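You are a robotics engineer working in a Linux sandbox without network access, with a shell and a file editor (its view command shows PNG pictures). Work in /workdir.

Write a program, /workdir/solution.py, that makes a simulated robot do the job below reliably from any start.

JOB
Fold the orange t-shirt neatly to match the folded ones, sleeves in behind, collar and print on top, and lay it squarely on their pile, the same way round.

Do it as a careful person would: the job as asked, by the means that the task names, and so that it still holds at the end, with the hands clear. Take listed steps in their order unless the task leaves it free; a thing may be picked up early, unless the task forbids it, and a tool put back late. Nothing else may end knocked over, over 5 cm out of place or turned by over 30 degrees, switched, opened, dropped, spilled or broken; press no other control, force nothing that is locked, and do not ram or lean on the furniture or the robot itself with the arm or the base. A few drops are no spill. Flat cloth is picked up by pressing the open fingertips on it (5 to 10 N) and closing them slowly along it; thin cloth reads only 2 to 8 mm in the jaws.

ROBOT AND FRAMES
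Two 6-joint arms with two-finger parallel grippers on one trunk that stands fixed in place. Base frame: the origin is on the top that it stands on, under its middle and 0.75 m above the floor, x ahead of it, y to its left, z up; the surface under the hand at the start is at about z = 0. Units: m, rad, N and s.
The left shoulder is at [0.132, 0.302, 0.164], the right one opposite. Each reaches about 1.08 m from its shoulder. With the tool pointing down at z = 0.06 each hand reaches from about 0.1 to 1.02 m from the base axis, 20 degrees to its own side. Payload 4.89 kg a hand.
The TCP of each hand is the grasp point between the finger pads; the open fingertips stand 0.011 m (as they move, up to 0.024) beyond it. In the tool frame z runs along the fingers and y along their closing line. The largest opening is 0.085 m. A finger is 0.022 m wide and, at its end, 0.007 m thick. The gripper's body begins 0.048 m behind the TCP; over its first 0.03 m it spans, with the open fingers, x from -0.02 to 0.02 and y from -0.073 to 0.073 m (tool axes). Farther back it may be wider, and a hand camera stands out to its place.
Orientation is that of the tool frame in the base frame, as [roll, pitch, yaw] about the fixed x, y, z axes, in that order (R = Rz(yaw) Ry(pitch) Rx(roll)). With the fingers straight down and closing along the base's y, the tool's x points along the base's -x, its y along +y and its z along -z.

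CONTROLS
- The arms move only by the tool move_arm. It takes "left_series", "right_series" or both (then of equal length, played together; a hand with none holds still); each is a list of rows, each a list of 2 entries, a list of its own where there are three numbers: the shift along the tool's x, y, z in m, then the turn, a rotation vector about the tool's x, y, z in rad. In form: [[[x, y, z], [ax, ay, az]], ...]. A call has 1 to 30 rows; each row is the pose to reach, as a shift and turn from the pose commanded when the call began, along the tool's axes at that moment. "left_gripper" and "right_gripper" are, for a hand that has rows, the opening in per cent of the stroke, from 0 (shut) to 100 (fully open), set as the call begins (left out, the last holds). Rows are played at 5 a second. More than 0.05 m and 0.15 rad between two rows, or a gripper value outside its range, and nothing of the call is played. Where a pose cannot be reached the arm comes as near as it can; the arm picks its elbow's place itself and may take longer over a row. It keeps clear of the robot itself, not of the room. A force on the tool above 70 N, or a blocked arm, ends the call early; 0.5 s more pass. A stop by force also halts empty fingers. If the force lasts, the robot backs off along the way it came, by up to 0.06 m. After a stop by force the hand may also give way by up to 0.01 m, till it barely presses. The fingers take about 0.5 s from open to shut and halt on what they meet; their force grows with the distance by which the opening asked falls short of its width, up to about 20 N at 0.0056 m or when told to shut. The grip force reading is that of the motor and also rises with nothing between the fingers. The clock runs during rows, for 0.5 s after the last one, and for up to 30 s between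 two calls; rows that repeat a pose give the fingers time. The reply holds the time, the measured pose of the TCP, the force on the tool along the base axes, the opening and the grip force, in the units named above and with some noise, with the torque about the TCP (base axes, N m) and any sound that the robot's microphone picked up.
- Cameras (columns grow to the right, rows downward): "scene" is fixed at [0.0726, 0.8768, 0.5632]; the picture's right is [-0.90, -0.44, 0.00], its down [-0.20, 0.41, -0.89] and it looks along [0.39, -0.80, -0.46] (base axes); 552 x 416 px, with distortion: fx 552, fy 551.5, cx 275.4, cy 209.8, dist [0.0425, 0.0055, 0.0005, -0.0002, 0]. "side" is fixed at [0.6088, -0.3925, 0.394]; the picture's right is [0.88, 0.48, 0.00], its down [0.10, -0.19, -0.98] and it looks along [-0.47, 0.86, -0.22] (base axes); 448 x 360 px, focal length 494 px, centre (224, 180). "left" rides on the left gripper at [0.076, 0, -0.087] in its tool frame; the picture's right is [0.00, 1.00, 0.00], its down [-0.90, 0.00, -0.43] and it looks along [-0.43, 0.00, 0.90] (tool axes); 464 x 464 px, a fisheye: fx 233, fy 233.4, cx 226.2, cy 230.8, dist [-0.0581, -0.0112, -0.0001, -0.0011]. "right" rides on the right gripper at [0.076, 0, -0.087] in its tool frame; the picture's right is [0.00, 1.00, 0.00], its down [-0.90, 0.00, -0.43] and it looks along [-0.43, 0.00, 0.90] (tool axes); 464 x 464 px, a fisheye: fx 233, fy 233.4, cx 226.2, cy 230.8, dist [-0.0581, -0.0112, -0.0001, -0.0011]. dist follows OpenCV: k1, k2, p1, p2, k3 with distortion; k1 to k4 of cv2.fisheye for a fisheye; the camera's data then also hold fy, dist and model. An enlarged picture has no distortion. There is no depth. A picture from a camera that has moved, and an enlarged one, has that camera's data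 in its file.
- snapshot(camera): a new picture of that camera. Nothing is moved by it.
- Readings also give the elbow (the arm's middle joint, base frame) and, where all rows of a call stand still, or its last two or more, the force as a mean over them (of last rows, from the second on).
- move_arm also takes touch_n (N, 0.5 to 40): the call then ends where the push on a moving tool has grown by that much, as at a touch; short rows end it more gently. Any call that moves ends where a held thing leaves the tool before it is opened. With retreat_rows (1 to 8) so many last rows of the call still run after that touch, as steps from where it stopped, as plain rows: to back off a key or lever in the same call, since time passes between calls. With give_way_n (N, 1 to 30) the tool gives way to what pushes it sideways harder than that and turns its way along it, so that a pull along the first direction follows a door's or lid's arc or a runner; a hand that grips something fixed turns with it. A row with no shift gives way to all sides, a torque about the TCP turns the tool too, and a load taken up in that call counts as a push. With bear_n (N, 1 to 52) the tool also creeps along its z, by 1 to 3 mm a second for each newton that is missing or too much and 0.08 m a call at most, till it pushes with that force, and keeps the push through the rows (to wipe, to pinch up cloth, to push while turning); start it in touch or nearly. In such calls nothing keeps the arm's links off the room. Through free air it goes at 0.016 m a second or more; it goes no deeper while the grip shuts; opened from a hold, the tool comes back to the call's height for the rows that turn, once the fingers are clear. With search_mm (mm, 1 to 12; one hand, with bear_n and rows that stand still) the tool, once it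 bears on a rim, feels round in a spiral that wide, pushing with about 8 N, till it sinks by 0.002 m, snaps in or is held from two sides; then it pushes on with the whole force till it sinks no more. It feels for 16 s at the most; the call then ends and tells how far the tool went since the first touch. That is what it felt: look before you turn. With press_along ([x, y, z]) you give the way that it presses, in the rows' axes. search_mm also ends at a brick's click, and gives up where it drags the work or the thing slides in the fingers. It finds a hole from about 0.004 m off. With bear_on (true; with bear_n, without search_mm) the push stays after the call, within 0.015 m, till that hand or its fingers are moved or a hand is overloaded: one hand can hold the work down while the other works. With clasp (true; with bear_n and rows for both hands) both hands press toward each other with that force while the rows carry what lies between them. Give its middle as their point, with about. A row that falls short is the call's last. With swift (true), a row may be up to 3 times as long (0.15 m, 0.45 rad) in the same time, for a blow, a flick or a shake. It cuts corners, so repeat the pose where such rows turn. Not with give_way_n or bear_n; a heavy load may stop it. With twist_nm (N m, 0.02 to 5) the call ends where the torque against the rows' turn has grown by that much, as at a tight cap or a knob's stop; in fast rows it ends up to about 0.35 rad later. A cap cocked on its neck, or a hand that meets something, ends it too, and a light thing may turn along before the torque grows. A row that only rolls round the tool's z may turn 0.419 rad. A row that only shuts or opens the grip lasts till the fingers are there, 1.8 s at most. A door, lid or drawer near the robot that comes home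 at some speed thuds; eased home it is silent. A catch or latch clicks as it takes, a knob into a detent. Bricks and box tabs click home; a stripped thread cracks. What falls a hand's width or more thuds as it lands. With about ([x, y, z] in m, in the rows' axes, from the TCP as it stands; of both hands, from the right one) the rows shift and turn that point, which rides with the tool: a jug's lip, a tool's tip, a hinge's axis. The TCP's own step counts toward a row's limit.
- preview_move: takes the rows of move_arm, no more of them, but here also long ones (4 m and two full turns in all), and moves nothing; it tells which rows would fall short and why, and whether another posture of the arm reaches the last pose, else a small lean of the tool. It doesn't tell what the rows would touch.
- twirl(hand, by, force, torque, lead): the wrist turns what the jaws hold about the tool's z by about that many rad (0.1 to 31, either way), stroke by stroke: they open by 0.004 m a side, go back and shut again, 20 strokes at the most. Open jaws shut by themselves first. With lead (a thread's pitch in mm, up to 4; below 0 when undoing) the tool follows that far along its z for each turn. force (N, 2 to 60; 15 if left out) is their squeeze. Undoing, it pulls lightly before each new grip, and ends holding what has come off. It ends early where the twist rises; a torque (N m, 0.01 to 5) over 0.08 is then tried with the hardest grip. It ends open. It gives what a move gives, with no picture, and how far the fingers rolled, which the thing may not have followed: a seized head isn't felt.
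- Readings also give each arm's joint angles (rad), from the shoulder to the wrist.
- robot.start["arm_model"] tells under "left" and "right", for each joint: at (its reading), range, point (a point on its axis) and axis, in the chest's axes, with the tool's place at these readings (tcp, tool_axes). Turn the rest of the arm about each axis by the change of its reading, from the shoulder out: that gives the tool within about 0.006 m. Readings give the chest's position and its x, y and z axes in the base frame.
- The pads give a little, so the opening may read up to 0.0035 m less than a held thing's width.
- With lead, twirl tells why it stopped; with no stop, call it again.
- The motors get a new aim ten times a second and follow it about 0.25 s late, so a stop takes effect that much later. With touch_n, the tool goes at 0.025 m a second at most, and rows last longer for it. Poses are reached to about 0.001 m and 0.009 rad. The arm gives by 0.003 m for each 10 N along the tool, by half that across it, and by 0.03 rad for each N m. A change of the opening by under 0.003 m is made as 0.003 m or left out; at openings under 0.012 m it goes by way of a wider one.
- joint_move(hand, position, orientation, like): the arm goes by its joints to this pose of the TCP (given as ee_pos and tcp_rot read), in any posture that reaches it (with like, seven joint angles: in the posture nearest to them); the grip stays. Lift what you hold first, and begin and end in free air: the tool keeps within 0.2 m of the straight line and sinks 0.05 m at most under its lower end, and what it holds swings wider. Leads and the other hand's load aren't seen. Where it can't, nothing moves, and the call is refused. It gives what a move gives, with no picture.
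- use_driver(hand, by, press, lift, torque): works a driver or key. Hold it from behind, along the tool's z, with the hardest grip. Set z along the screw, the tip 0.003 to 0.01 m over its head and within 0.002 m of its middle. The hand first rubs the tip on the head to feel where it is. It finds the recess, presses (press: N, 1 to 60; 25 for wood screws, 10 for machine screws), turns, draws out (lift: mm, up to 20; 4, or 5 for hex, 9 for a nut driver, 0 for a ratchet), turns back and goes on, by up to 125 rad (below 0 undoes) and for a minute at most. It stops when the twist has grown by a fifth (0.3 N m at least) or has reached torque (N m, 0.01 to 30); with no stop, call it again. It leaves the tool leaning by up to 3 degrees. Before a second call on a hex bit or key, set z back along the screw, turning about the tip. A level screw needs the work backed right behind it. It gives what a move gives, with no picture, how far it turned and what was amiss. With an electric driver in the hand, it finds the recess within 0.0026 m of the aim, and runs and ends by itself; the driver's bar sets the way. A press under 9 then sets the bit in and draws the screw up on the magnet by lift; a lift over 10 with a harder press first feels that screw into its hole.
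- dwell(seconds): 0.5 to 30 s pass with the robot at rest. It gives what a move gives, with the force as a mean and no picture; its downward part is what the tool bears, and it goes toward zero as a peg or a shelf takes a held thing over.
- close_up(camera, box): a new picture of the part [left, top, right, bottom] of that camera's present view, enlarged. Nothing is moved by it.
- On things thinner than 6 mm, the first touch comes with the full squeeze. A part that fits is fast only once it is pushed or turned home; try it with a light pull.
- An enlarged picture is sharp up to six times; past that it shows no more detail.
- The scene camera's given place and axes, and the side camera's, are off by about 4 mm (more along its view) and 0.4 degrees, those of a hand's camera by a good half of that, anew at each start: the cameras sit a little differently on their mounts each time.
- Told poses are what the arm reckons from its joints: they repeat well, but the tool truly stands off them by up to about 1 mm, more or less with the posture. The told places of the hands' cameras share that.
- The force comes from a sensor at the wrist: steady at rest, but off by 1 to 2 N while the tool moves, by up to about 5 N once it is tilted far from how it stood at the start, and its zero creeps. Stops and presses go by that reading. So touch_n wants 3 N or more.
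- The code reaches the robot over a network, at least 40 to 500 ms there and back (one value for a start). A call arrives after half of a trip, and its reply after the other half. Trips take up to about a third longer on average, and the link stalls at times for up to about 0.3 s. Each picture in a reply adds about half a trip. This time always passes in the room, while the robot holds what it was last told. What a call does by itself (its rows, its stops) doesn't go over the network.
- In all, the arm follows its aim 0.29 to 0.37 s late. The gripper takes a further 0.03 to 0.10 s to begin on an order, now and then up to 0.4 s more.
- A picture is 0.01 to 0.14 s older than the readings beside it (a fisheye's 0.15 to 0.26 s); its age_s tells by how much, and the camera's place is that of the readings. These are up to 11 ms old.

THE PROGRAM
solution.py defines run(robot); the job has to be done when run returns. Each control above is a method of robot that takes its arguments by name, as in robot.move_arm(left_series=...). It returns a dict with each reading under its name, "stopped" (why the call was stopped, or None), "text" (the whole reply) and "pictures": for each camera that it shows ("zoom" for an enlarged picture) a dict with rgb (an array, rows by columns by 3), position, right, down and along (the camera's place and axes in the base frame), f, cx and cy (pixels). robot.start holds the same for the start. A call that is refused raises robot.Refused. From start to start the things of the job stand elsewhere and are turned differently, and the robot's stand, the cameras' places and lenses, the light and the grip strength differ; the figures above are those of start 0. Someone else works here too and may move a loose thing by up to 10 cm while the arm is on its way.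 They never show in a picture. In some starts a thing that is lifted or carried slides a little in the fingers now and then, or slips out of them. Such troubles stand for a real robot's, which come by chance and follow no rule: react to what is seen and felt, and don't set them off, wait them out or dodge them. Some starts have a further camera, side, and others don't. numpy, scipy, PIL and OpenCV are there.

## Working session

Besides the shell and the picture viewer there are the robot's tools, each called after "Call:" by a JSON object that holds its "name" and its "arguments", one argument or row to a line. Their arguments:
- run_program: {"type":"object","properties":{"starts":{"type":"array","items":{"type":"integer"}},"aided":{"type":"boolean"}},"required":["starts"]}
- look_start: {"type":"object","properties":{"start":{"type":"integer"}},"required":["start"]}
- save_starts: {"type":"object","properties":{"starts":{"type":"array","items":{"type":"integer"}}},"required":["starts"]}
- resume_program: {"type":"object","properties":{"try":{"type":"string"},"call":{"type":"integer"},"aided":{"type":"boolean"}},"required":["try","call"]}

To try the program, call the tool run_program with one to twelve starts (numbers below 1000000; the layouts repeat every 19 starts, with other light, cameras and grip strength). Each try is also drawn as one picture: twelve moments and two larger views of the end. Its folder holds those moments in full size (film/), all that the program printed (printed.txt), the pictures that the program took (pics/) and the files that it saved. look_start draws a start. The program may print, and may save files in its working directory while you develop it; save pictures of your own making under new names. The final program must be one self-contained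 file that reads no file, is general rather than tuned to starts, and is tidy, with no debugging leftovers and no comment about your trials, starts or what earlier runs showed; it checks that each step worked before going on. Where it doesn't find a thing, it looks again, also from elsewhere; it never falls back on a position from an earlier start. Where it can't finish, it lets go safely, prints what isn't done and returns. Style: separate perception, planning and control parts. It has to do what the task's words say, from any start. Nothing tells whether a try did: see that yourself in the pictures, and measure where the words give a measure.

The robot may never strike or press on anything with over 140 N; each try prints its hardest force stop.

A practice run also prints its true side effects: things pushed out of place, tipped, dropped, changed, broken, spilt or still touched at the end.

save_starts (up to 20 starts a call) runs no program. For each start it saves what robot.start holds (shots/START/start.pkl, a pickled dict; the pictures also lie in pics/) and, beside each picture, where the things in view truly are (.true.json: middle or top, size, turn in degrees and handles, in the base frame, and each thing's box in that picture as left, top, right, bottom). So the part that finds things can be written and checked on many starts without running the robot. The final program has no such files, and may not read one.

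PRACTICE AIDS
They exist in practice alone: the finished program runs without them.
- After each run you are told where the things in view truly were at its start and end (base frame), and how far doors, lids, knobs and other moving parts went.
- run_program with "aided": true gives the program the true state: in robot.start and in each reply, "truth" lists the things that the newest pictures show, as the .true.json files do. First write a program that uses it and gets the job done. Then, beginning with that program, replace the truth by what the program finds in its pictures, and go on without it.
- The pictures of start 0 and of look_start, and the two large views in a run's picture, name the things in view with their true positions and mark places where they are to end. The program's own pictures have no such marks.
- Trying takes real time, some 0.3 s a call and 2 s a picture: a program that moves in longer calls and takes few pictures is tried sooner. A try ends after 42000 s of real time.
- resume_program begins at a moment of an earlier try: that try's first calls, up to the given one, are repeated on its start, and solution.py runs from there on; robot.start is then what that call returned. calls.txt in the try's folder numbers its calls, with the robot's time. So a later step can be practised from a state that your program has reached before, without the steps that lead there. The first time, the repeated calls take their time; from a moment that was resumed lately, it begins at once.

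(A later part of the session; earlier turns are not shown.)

```bash
cd /workdir; wc -l src/*.py; cat src/0_head.py; cat src/1_perception.py
```

```text
  195 src/0_head.py
  306 src/1_perception.py
  418 src/2_planning.py
  371 src/3_control.py
 1290 total
"""Fold the orange t-shirt like the folded ones and lay it on their pile.

The shirt is drawn out of its heap, spread face down in a free lane of the table, folded in from both sides
and then in half, and drawn by its fold onto the pile. Every step starts from a new picture.

A hand's pose is (x, y, z, yaw, lean x, lean y). At yaw 0 the fingers close along y and the camera rides on
the -x side. The lean is how far the wrist is tipped away from above the fingertips, in rad.
"""

import contextlib
import itertools
from dataclasses import dataclass

import cv2
import numpy as np
from scipy import ndimage, optimize
from scipy.spatial.transform import Rotation


class Trouble(Exception):
    """A step did not work out; the message says what is amiss."""


class Missed(Trouble):
    """The cloth was not there to be taken where it had been seen, and nothing was done with it."""


# ======================================================================================================
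# Geometry of the robot and the shirt
# ======================================================================================================

UP = np.array([0.0, 0.0, 1.0])
FINGERS_DOWN = np.diag([-1.0, 1.0, -1.0])
QUARTER = np.pi / 2

HANDS = ("left", "right")
OTHER = {"left": "right", "right": "left"}
SIDE = {"left": 1.0, "right": -1.0}
SHOULDER = {hand: np.array([0.06, 0.42 * SIDE[hand], 0.164]) for hand in HANDS}
UPPER_ARM, FOREARM, WRIST_OFFSET, WRIST_LINK, TOOL_LENGTH = 0.425, 0.392, 0.134, 0.1, 0.242
STROKE = 0.085
CAMERA_PLACE = np.array([0.076, 0.0, -0.087])
CAMERA_AXIS = np.array([-0.43, 0.0, 0.903])

# The balls that stand for each link, from the arm's foot to its wrist: their number and their radius, and
# the berth that the robot keeps between them and its other parts.
LINK_BALLS = (3, 4, 9, 4, 9, 4, 3, 4)
LINK_RADII = np.repeat((0.072, 0.06, 0.052, 0.06, 0.042, 0.042, 0.042, 0.042), LINK_BALLS)
LINK_BERTHS = np.repeat((0.02, 0.024, 0.02, 0.008, 0.02, 0.03, 0.006, 0.003), (3, 4, 13, 6, 1, 2, 4, 7))
# Balls for the gripper and its camera: x, y, z in the tool frame, how y follows the opening, and radius.
GRIPPER = np.array(
    [[0.0, side * y, z, side * follow, radius] for side in (-1, 1) for y, z, follow, radius in
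     ((0.004, 0.006, 0.5, 0.014), (0.006, -0.014, 0.5, 0.016), (0.016, -0.04, 0.43, 0.019),
      (0.036, -0.066, 0.17, 0.022), (0.015, -0.08, 0.0, 0.03))]
    + [[0.04, 0.0, -0.11, 0.0, 0.022], [0.078, 0.0, -0.097, 0.0, 0.026]])
BALL_RADII = np.append(LINK_RADII, GRIPPER[:, 4])
BERTH_RADII = np.append(LINK_RADII + LINK_BERTHS, GRIPPER[:, 4])
NEAR_BALLS, ARM_BALLS, WRIST_BALLS = slice(0, 16), slice(7, None), slice(29, None)

# The post between the arms, its foot and its bracket, as capsules: two ends and a radius.
POST = (((-0.007, 0.0, 0.1), (-0.217, 0.0, 1.0), 0.018),
        ((0.0, 0.0, 0.0), (0.0, 0.0, 0.025), 0.052),
        ((0.052, 0.0, 0.095), (-0.03, 0.0, 0.095), 0.028),
        ((-0.06, 0.0, 0.1), (-0.068, 0.0, 0.1), 0.034))

# The window stands this far beyond the table's edge, and its handle within these heights.
WINDOW_SETBACK, HANDLE_SETBACK, HANDLE_HEIGHTS = 0.125, 0.072, (0.29, 0.46)

# Half of the flat shirt's outline without the sleeves: along from the hem, and across from the middle.
HEM_HALF, BODY_LENGTH, ARMPIT = 0.155, 0.435, 0.255
BODY_SIDE = ((0.0, HEM_HALF), (ARMPIT, 0.16))
SHOULDER_LINE = ((0.435, 0.055), (0.403, 0.125))
SLEEVE_MIDDLE, SLEEVE_END = 0.315, 0.215
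FOLD_LINE, SHOULDER_PINCH = 0.092, 0.075
PACKET_SIZE = (0.215, 0.18)
# Heights at which the outlines show.
FLAT_LEVEL, PACKET_LEVEL, HEAP_LEVEL, PILE_LEVEL, STACKED_LEVEL = 0.004, 0.012, 0.04, 0.032, 0.05


def unit(angle):
    return np.stack([np.cos(angle), np.sin(angle)], axis=-1)


def heading(vector):
    return np.arctan2(vector[..., 1], vector[..., 0])


def length(vector):
    return np.linalg.norm(vector, axis=-1)


def wrap(angle):
    return (angle + np.pi) % (2 * np.pi) - np.pi


def turned(points, angle):
    points = np.asarray(points, float)
    return points[..., :1] * unit(angle) + points[..., 1:] * unit(angle + QUARTER)


def shortfall(value, wanted):
    return np.maximum(wanted - value, 0.0)


@dataclass
class Frame:
    """A place and a direction on the table; its coordinates run along that direction and to its left."""

    origin: np.ndarray
    angle: float

    def to_base(self, local):
        return self.origin + turned(local, self.angle)

    def to_local(self, points):
        return turned(points - self.origin, -self.angle)

    def pose(self, along, across, z, yaw=0.0, lean=(0.0, 0.0)):
        return np.array([*self.to_base((along, across)), z, self.angle + yaw, *turned(lean, self.angle)])


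@dataclass
class Packet:
    """A folded shirt: its frame lies in its middle and points to its collar."""

    frame: Frame
    size: np.ndarray

    def corners(self, grow=0.0):
        return self.frame.to_base(np.array([(1, 1), (-1, 1), (-1, -1), (1, -1)]) * (self.size / 2 + grow))


def tool_axes(poses):
    """Rotation matrices of the tool for poses of any leading shape."""
    flat = poses.reshape(-1, 6)
    zero = np.zeros(len(flat))
    lean = Rotation.from_rotvec(np.stack([-flat[:, 5], flat[:, 4], zero], axis=-1))
    yaw = Rotation.from_rotvec(np.stack([zero, zero, flat[:, 3]], axis=-1))
    return ((lean * yaw).as_matrix() @ FINGERS_DOWN).reshape(poses.shape[:-1] + (3, 3))


def fingertip_reach(opening, lean):
    """How far the lowest edge of the fingertips lies under the TCP."""
    beyond = np.sqrt(0.057 ** 2 - (opening / 2 - 0.005) ** 2) - 0.033
    return beyond * np.cos(lean) + 0.011 * np.sin(lean)


def arm_balls(hand, poses, opening=0.045):
    """Centres of the balls that stand for an arm at these poses, and how far it is from its joints' limits."""
    side, shoulder = SIDE[hand], SHOULDER[hand]
    tcp, axes = poses[..., :3], tool_axes(poses)
    fingers = axes[..., 2]
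    wrist = tcp - TOOL_LENGTH * fingers
    span = length((wrist - shoulder)[..., :2])
    swing = heading(wrist - shoulder) + side * np.arcsin(WRIST_OFFSET / np.maximum(span, WRIST_OFFSET))
    out = np.stack([np.cos(swing), np.sin(swing), 0 * swing], axis=-1)
    inward = side * np.cross(out, UP)

    def raised(angle):
        return np.cos(angle)[..., None] * out + np.sin(angle)[..., None] * UP

    knuckle = wrist - WRIST_LINK * raised(np.arctan2((fingers * out).sum(-1), -fingers[..., 2]))
    ahead, above = ((knuckle - shoulder) * out).sum(-1), knuckle[..., 2] - shoulder[2]
    reach = np.hypot(ahead, above)
    bend = np.clip((UPPER_ARM ** 2 + reach ** 2 - FOREARM ** 2) / (2 * UPPER_ARM * reach), -1, 1)
    elbow = shoulder + UPPER_ARM * raised(np.arctan2(above, ahead) + np.arccos(bend))
    forearm_end, shoulder = knuckle - WRIST_OFFSET * inward, shoulder + 0 * out
    ends = ((shoulder - 0.13 * UP, shoulder + 0.01 * UP), (shoulder, shoulder + 0.15 * inward),
            (shoulder + 0.138 * inward, elbow + 0.138 * inward), (elbow + 0.15 * inward, elbow),
            (elbow + 0.007 * inward, forearm_end + 0.007 * inward), (forearm_end - 0.01 * inward, knuckle),
            (1.15 * knuckle - 0.15 * wrist, wrist), (wrist - 0.015 * fingers, tcp - 0.11 * fingers))
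    links = [np.linspace(first, last, count, axis=-2) for (first, last), count in zip(ends, LINK_BALLS)]
    gripper = GRIPPER[:, :3] + opening * np.outer(GRIPPER[:, 3], (0, 1, 0))
    gripper = tcp[..., None, :] + gripper @ np.swapaxes(axes, -1, -2)
    roll = np.abs(swing - poses[..., 3])
    slack = np.min([0.83 - reach, reach - 0.11, span - 0.13, 0.15 * (3.05 - roll)], axis=0)
    return np.concatenate(links + [gripper], axis=-2), slack


def post_gap(points):
    gaps = []
    for first, last, radius in POST:
        axis, offset = np.subtract(last, first), points - first
        along = np.clip(offset @ axis / (axis @ axis), 0, 1)
        gaps.append(length(offset - along[..., None] * axis) - radius)
    return np.min(gaps, axis=0)


def ball_gap(centres, radii, other_centres, other_radii):
    """The least gap between two sets of balls."""
    a, b = centres.astype(np.float32), other_centres.astype(np.float32)
    squares = (a * a).sum(-1)[..., None] + (b * b).sum(-1)[..., None, :] - 2 * a @ np.swapaxes(b, -1, -2)
    return (np.sqrt(np.maximum(squares, 0)) - (radii[:, None] + other_radii).astype(np.float32)).min(axis=(-1, -2))


# ======================================================================================================
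# Perception
# ======================================================================================================

CELL, MAP_CORNER, MAP_CELLS = 0.002, np.array([-0.55, -0.6]), 700
MAP = MAP_CORNER + CELL * np.dstack(np.meshgrid(np.arange(MAP_CELLS), np.arange(MAP_CELLS)))
FIELD_OF_VIEW = 1.03
POST_BALLS = np.concatenate([np.linspace((*first, radius), (*last, radius), count)
                             for (first, last, radius), count in zip(POST, (50, 1, 5, 1))])


def sample(image, points):
    """The values of a map at these places."""
    cells = (points - MAP_CORNER) / CELL
    return ndimage.map_coordinates(image, [cells[..., 1], cells[..., 0]], order=1, mode="nearest")


def morph(mask, operation, radius):
    kernel = cv2.getStructuringElement(cv2.MORPH_ELLIPSE, (2 * round(radius / CELL) + 1,) * 2)
    return cv2.morphologyEx(mask.astype(np.uint8), operation, kernel).astype(bool)


def distance_from(mask):
    """A map of the distance from a region, negative inside it."""
    outside, inside = (cv2.distanceTransform(part.astype(np.uint8), cv2.DIST_L2, 5) for part in (~mask, mask))
    return CELL * np.where(mask, 0.5 - inside, outside - 0.5)


def box_distance(local, size):
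    excess = np.abs(local) - size / 2
    return length(np.maximum(excess, 0)) + np.minimum(excess.max(-1), 0)


def hidden(camera, points, balls, radii):
    """Which points lie behind a ball as the camera sees them."""
    rays, offsets = points - camera[..., None, :], balls - camera[..., None, :]
    along = (rays / length(rays)[..., None]) @ np.swapaxes(offsets, -1, -2)
    tangent = (offsets ** 2).sum(-1) - radii ** 2
    return (along > np.sqrt(np.where(tangent > 0, tangent, np.inf))[..., None, :]).any(-1)


class View:
    """A hand camera's picture, redrawn from straight above as a map of a level plane."""

    def __init__(self, picture, arms, height):
        camera = np.asarray(picture["position"])
        self.backdrop = camera[:2] + (MAP - camera[:2]) * camera[2] / (camera[2] - height)
        points = np.dstack([MAP, np.full(MAP.shape[:2], height)])
        axes = np.array([picture["right"], picture["down"], picture["along"]])
        x, y, z = np.moveaxis((points - camera) @ axes.T, -1, 0)
        radius = np.hypot(x, y) + 1e-9
        angle = np.arctan2(radius, z)
        scale = angle * np.polyval([*picture["dist"][::-1], 1.0], angle ** 2) / radius
        column, row = picture["cx"] + picture["f"] * scale * x, picture["cy"] + picture["fy"] * scale * y
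        rgb = cv2.GaussianBlur(picture["rgb"].astype(np.float32), (0, 0), 0.7)
        self.rgb = cv2.remap(rgb, column.astype(np.float32), row.astype(np.float32), cv2.INTER_LINEAR)
        self.redness = (self.rgb[..., 0] - self.rgb[..., 1]) / (self.rgb[..., 0] + self.rgb[..., 1] + 10)

        balls = np.concatenate([*arms, POST_BALLS[:, :3]])
        radii = 1.08 * np.concatenate([BALL_RADII, BALL_RADII, POST_BALLS[:, 3]])
        covered = hidden(camera, points[2::4, 2::4].reshape(-1, 3), balls, radii).reshape(MAP_CELLS // 4, -1)
        in_picture = (np.minimum(column, row) > 0) & (column < rgb.shape[1] - 1) & (row < rgb.shape[0] - 1)
        self.seen = (angle < FIELD_OF_VIEW) & in_picture & ~covered.repeat(4, 0).repeat(4, 1)


class Table:
    """The table's edges, each as (outward direction, distance from the origin, whether a sill adjoins it)."""

    def __init__(self, edges):
        self.edges = edges

    def inside(self, points, sill=0.0):
        depths = [edge + sill * has_sill - points @ outward for outward, edge, has_sill in self.edges]
        return np.min(depths + [np.ones(points.shape[:-1])], axis=0)

    def window_gap(self, points):
        low, high = HANDLE_HEIGHTS
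        off_handle = np.maximum(low - points[..., 2], points[..., 2] - high)
        setback = np.interp(off_handle, (0.0, 0.06), (HANDLE_SETBACK, WINDOW_SETBACK))
        gaps = [edge + setback - points[..., :2] @ outward for outward, edge, has_sill in self.edges if has_sill]
        return np.min(gaps + [np.ones(points.shape[:-1])], axis=0)


def table_direction(views):
    """The direction of the longest straight line on which the table's grey gives way to the floor's brown."""
    places, normals = [], []
    for view in views:
        floor = cv2.GaussianBlur(np.clip(view.redness, 0.05, 0.18), (0, 0), 2.5)
        slope = np.dstack(np.gradient(floor)[::-1])
        edge = (length(slope) > 0.012) & morph(view.seen, cv2.MORPH_ERODE, 0.012)
        places.append(MAP[edge])
        normals.append(heading(slope[edge]))
    places, normals = np.concatenate(places), np.concatenate(normals)

    def support(angle):
        offsets = places[np.abs(wrap(normals - angle)) < 0.2] @ unit(angle)
        return (np.histogram(offsets, np.arange(0.0, 1.0, 0.004))[0].astype(float) ** 2).sum()

    return max(np.radians(np.arange(0, 360, 0.5)), key=support)


def find_edge(views, angle):
    """The nearest long, straight edge of the table in this direction, or None. The floor is redder than the
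    table; the sill is brighter and less green, which tells its edge from that of a patch of sunlight."""
    distances, across = np.arange(0.06, 0.95, CELL), np.arange(-0.8, 0.8, 0.005)
    points = turned(np.dstack(np.meshgrid(distances, across)), angle)
    on_map = (np.abs(points - MAP.mean((0, 1))) < CELL * MAP_CELLS / 2).all(-1)
    floor, sill = False, False
    for view in views:
        red, green, blue = np.log(cv2.GaussianBlur(view.rgb, (0, 0), 1.5) + 6).transpose(2, 0, 1)
        values = np.array([sample(image, points) for image in (view.redness, green, green - (red + blue) / 2)])
        seen = on_map & (sample(view.seen.astype(np.float32), points) > 0.99)
        usable = np.roll(seen, -4, -1) & np.roll(seen & (values[0] < 0.09), 4, -1)
        steps = usable * (np.roll(values, -4, -1) - np.roll(values, 4, -1))
        redder, brighter, greener = ndimage.uniform_filter1d(steps, 16, axis=1)
        floor = floor | (usable & (redder > 0.07) & (brighter < 0))
        sill = sill | (usable & (brighter > 0.15) & (greener < -0.008))
    floor, sill = (ndimage.grey_opening(ndimage.grey_closing(votes, (9, 1)), (40, 1), mode="constant").sum(0)
                   for votes in (floor, sill))
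    support = np.maximum(floor, sill)
    if support.max() < 64:
        return None
    first = np.argmax(support >= 64)
    near = slice(max(first - 4, 0), first + 12)
    weight = np.maximum(support[near] - 0.5 * support[near].max(), 0)
    return unit(angle), np.average(distances[near], weights=weight), bool(sill[near].max() > floor[near].max())


def find_table(views):
    direction = table_direction(views)
    edges = [find_edge(views, direction + quarter * QUARTER) for quarter in range(4)]
    return Table([edge for edge in edges if edge is not None])


class Cloth:
    """One connected piece of orange cloth in a view, with the white print that shows on it."""

    def __init__(self, contour, orange, view):
        self.mask = cv2.fillPoly(np.zeros(orange.shape, np.uint8), [contour], 1).astype(bool)
        self.seen = view.seen
        self.outline = MAP_CORNER + CELL * contour[:, 0]
        self.centre = MAP[self.mask].mean(0)
        self.area = self.mask.sum() * CELL ** 2
        self.span = 2 * CELL * cv2.minEnclosingCircle(contour)[1]
        self.unseen = 1 - view.seen[morph(self.mask, cv2.MORPH_DILATE, 0.006) & ~self.mask].mean()
        self.white = MAP[morph(self.mask, cv2.MORPH_ERODE, 0.006) & ~orange & view.seen]
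        self.shows_print = len(self.white) * CELL ** 2 > 0.0015

    def farthest(self, angle):
        return self.outline[np.argmax(self.outline @ unit(angle))]

    def surroundings(self, margin):
        return np.array([self.farthest(angle) + margin * unit(angle) for angle in np.arange(16) * np.pi / 8])


def redder_than_table(view, table):
    grey = view.redness[view.seen & (table.inside(view.backdrop) > 0) & (view.redness < 0.12)]
    return view.redness - (np.median(grey) if len(grey) else 0.0)


def orange_in(view, table):
    """Where the view shows orange on the table or its sill. Sunlight bleaches the cloth, so bright places
    need less redness."""
    on_top, on_top_or_sill = (view.seen & (table.inside(view.backdrop, sill) > 0.004) for sill in (0.0, 0.1))
    needed = np.interp(view.rgb[..., 0], (228, 252), (0.19, 0.07))
    needed = np.where(on_top, needed, np.maximum(needed, 0.14))
    return on_top_or_sill & (redder_than_table(view, table) > needed)


def solid(orange, view):
    """The orange with the glare on it, without its print's gaps and without thin things."""
    red = view.rgb[..., 0]
    glare = ndimage.label((red > max(235, 0.96 * red.max())) & ~orange)[0]
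    mask = orange | ((glare > 0) & ~np.isin(glare, glare[distance_from(orange) > 0.06]))
    return morph(morph(mask, cv2.MORPH_CLOSE, 0.008), cv2.MORPH_OPEN, 0.004)


def find_cloths(view, table, without=None):
    orange = orange_in(view, table)
    mask = solid(orange, view)
    if without is not None:
        mask &= box_distance(without.frame.to_local(MAP), without.size) > 0.01
    contours = cv2.findContours(mask.astype(np.uint8), cv2.RETR_EXTERNAL, cv2.CHAIN_APPROX_NONE)[0]
    return [Cloth(contour, orange, view) for contour in contours if cv2.contourArea(contour) * CELL ** 2 > 0.012]


def find_clutter(views, table, cloths):
    """A map of the red and green things on the table other than the cloths."""
    clutter = np.zeros(MAP.shape[:2], bool)
    for view in views:
        red_or_green = np.abs(redder_than_table(view, table)) > 0.1
        clutter |= red_or_green & morph(view.seen, cv2.MORPH_ERODE, 0.02) & (table.inside(MAP) > 0.03)
    for cloth in cloths:
        clutter &= distance_from(cloth.mask) > 0.04
    return clutter


def has_moved(cloth, view, table, place):
    """Whether the cloth's edge around a place is no longer where it was."""
    around = view.seen & cloth.seen & (length(MAP - place) < 0.07)
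    changed = around & (solid(orange_in(view, table), view) != cloth.mask)
    return morph(changed, cv2.MORPH_OPEN, 0.012).any()


def fit_packet(cloth, expected=None):
    """The rectangle that a folded shirt makes, or None. Where no heading is expected, its collar is taken to
    be on the short side away from its print."""
    _, size, degrees = cv2.minAreaRect((1000 * cloth.outline).astype(np.float32))
    angles = np.radians(degrees) + QUARTER * np.arange(4)
    if not cloth.shows_print:
        return None
    if expected is None:
        angles, expected = angles[int(size[1] > size[0])::2], heading(cloth.centre - cloth.white.mean(0))
    guess = [*cloth.centre, angles[np.argmax(np.cos(angles - expected))], *PACKET_SIZE]
    fit = optimize.least_squares(lambda box: box_distance(Frame(box[:2], box[2]).to_local(cloth.outline), box[3:]),
                                 guess, loss="soft_l1", f_scale=0.002)
    if np.median(np.abs(fit.fun)) > 0.004 or np.abs(fit.x[3:] - PACKET_SIZE).max() > 0.04:
        return None
    return Packet(Frame(fit.x[:2], wrap(fit.x[2])), fit.x[3:])


def find_cuff(heap):
    """The middle of a heap, and the direction in which a cuff sticks out of its bulk."""
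    bulk = morph(heap.mask, cv2.MORPH_OPEN, 0.056)
    if not bulk.any():
        return heap.centre, 0.0
    middle, beyond = MAP[bulk].mean(0), np.maximum(distance_from(bulk)[heap.mask], 0)
    directions = heading(MAP[heap.mask] - middle)
    angles = np.radians(np.arange(0, 360, 2))
    weights = [beyond @ np.exp(-(wrap(directions - angle) / 0.35) ** 2) for angle in angles]
    return middle, angles[np.argmax(weights)]


def shirt_outline(folded):
    """Points on the outline of the shirt without its sleeves, with the given sides (+1, -1) folded in."""
    points = []
    for side in (1, -1):
        lines = [((0.0, 0.0), (0.0, HEM_HALF)), BODY_SIDE, SHOULDER_LINE]
        if side in folded:
            lines = [((0.0, 0.0), (0.0, FOLD_LINE)), ((0.0, FOLD_LINE), (0.4, FOLD_LINE)), (SHOULDER_LINE[0], (0.42, 0.08))]
        points += [np.linspace(a, b, round(length(np.subtract(b, a)) / 0.012)) * (1, side) for a, b in lines]
    return np.concatenate(points)


def fit_shirt(cloth, guess=None, folded=()):
    """The frame of the spread shirt, from its hem toward its collar, and how far the outline is off at worst."""
    distance, outline = distance_from(cloth.mask), shirt_outline(folded)
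    angles = np.radians(np.arange(0, 360, 20)) if guess is None else [guess.angle]
    starts = [[*(cloth.centre - 0.225 * unit(angle)), angle] for angle in angles]
    starts += [] if guess is None else [[*guess.origin, guess.angle]]
    fits = [optimize.least_squares(lambda pose: sample(distance, Frame(pose[:2], pose[2]).to_base(outline)), start,
                                   loss="soft_l1", f_scale=0.004, x_scale=(1, 1, 5), diff_step=1e-4) for start in starts]
    best = min(fits, key=lambda fit: fit.cost)
    return Frame(best.x[:2], wrap(best.x[2])), np.percentile(np.abs(best.fun), 96)


def find_hem(cloth):
    """The two ends of a straight edge that is as long as the hem and square to its sides, or None.
    Seen from that edge into the cloth, the left end comes first."""
    if cloth.area < 0.068:
        return None
    run = np.concatenate([[0], np.cumsum(length(np.diff(cloth.outline, axis=0)))])
    outline = np.stack([np.interp(np.arange(0, run[-1], 0.004), run, axis) for axis in cloth.outline.T], axis=-1)
    if cv2.contourArea(outline.astype(np.float32), oriented=True) < 0:
        outline = outline[::-1]
    turn = wrap(heading(np.roll(outline, -12, 0) - outline) - heading(outline - np.roll(outline, 12, 0)))
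    corners = np.flatnonzero((turn == ndimage.maximum_filter1d(turn, 25, mode="wrap")) & (turn > 0.85))
    best, least = None, 0.075
    for first, last in zip(corners, np.roll(corners, -1)):
        chord = outline[last] - outline[first]
        frame = Frame(outline[first] + chord / 2, heading(chord) + QUARTER)
        local, count = frame.to_local(np.roll(outline, -first, 0)), (last - first) % len(outline)
        sides = local.take([-15, -30, count + 15, count + 30], axis=0, mode="wrap")
        square = np.array([(0.06, 1), (0.12, 1), (0.06, -1), (0.12, -1)]) * (1, length(chord) / 2)
        misfit = 0.6 * abs(length(chord) - 2 * HEM_HALF) + np.abs(local[:count + 1, 0]).max() + length(sides - square).mean()
        if misfit < least:
            best, least = outline[[first, last]], misfit
    return best


def side_edges(cloth, frame, side):
    """The hem's corner and the sleeve's end on one side of the spread shirt, in its frame."""
    outline = frame.to_local(cloth.outline)
    corner = outline[np.argmax(outline @ (-1, side))] + (0.012, 0.0)
    sleeve = outline[np.abs(outline[:, 0] - SLEEVE_MIDDLE) < 0.025]
    return [corner, sleeve[np.argmax(side * sleeve[:, 1])]]


def overhangs(cloth, frame, side):
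    """Where cloth sticks out beyond the fold line of one side: at most one place on each half, in its frame."""
    outline = frame.to_local(cloth.outline)
    beyond = outline[(side * outline[:, 1] > FOLD_LINE + 0.018) & (outline[:, 0] < 0.38)]
    if not len(beyond):
        return []
    farthest = beyond[np.argmax(side * beyond[:, 1])]
    others = beyond[np.abs(beyond[:, 0] - farthest[0]) > 0.2]
    return [farthest] + ([others[np.argmax(side * others[:, 1])]] if len(others) else [])


def shoulder_edges(cloth, frame):
    """The upper edge of the narrow-folded shirt on both sides of its collar, in its frame."""
    outline = frame.to_local(cloth.outline)
    return [(outline[np.abs(outline[:, 1] - across) < 0.004, 0].max(initial=0.38), across)
            for across in (SHOULDER_PINCH, -SHOULDER_PINCH)]
```

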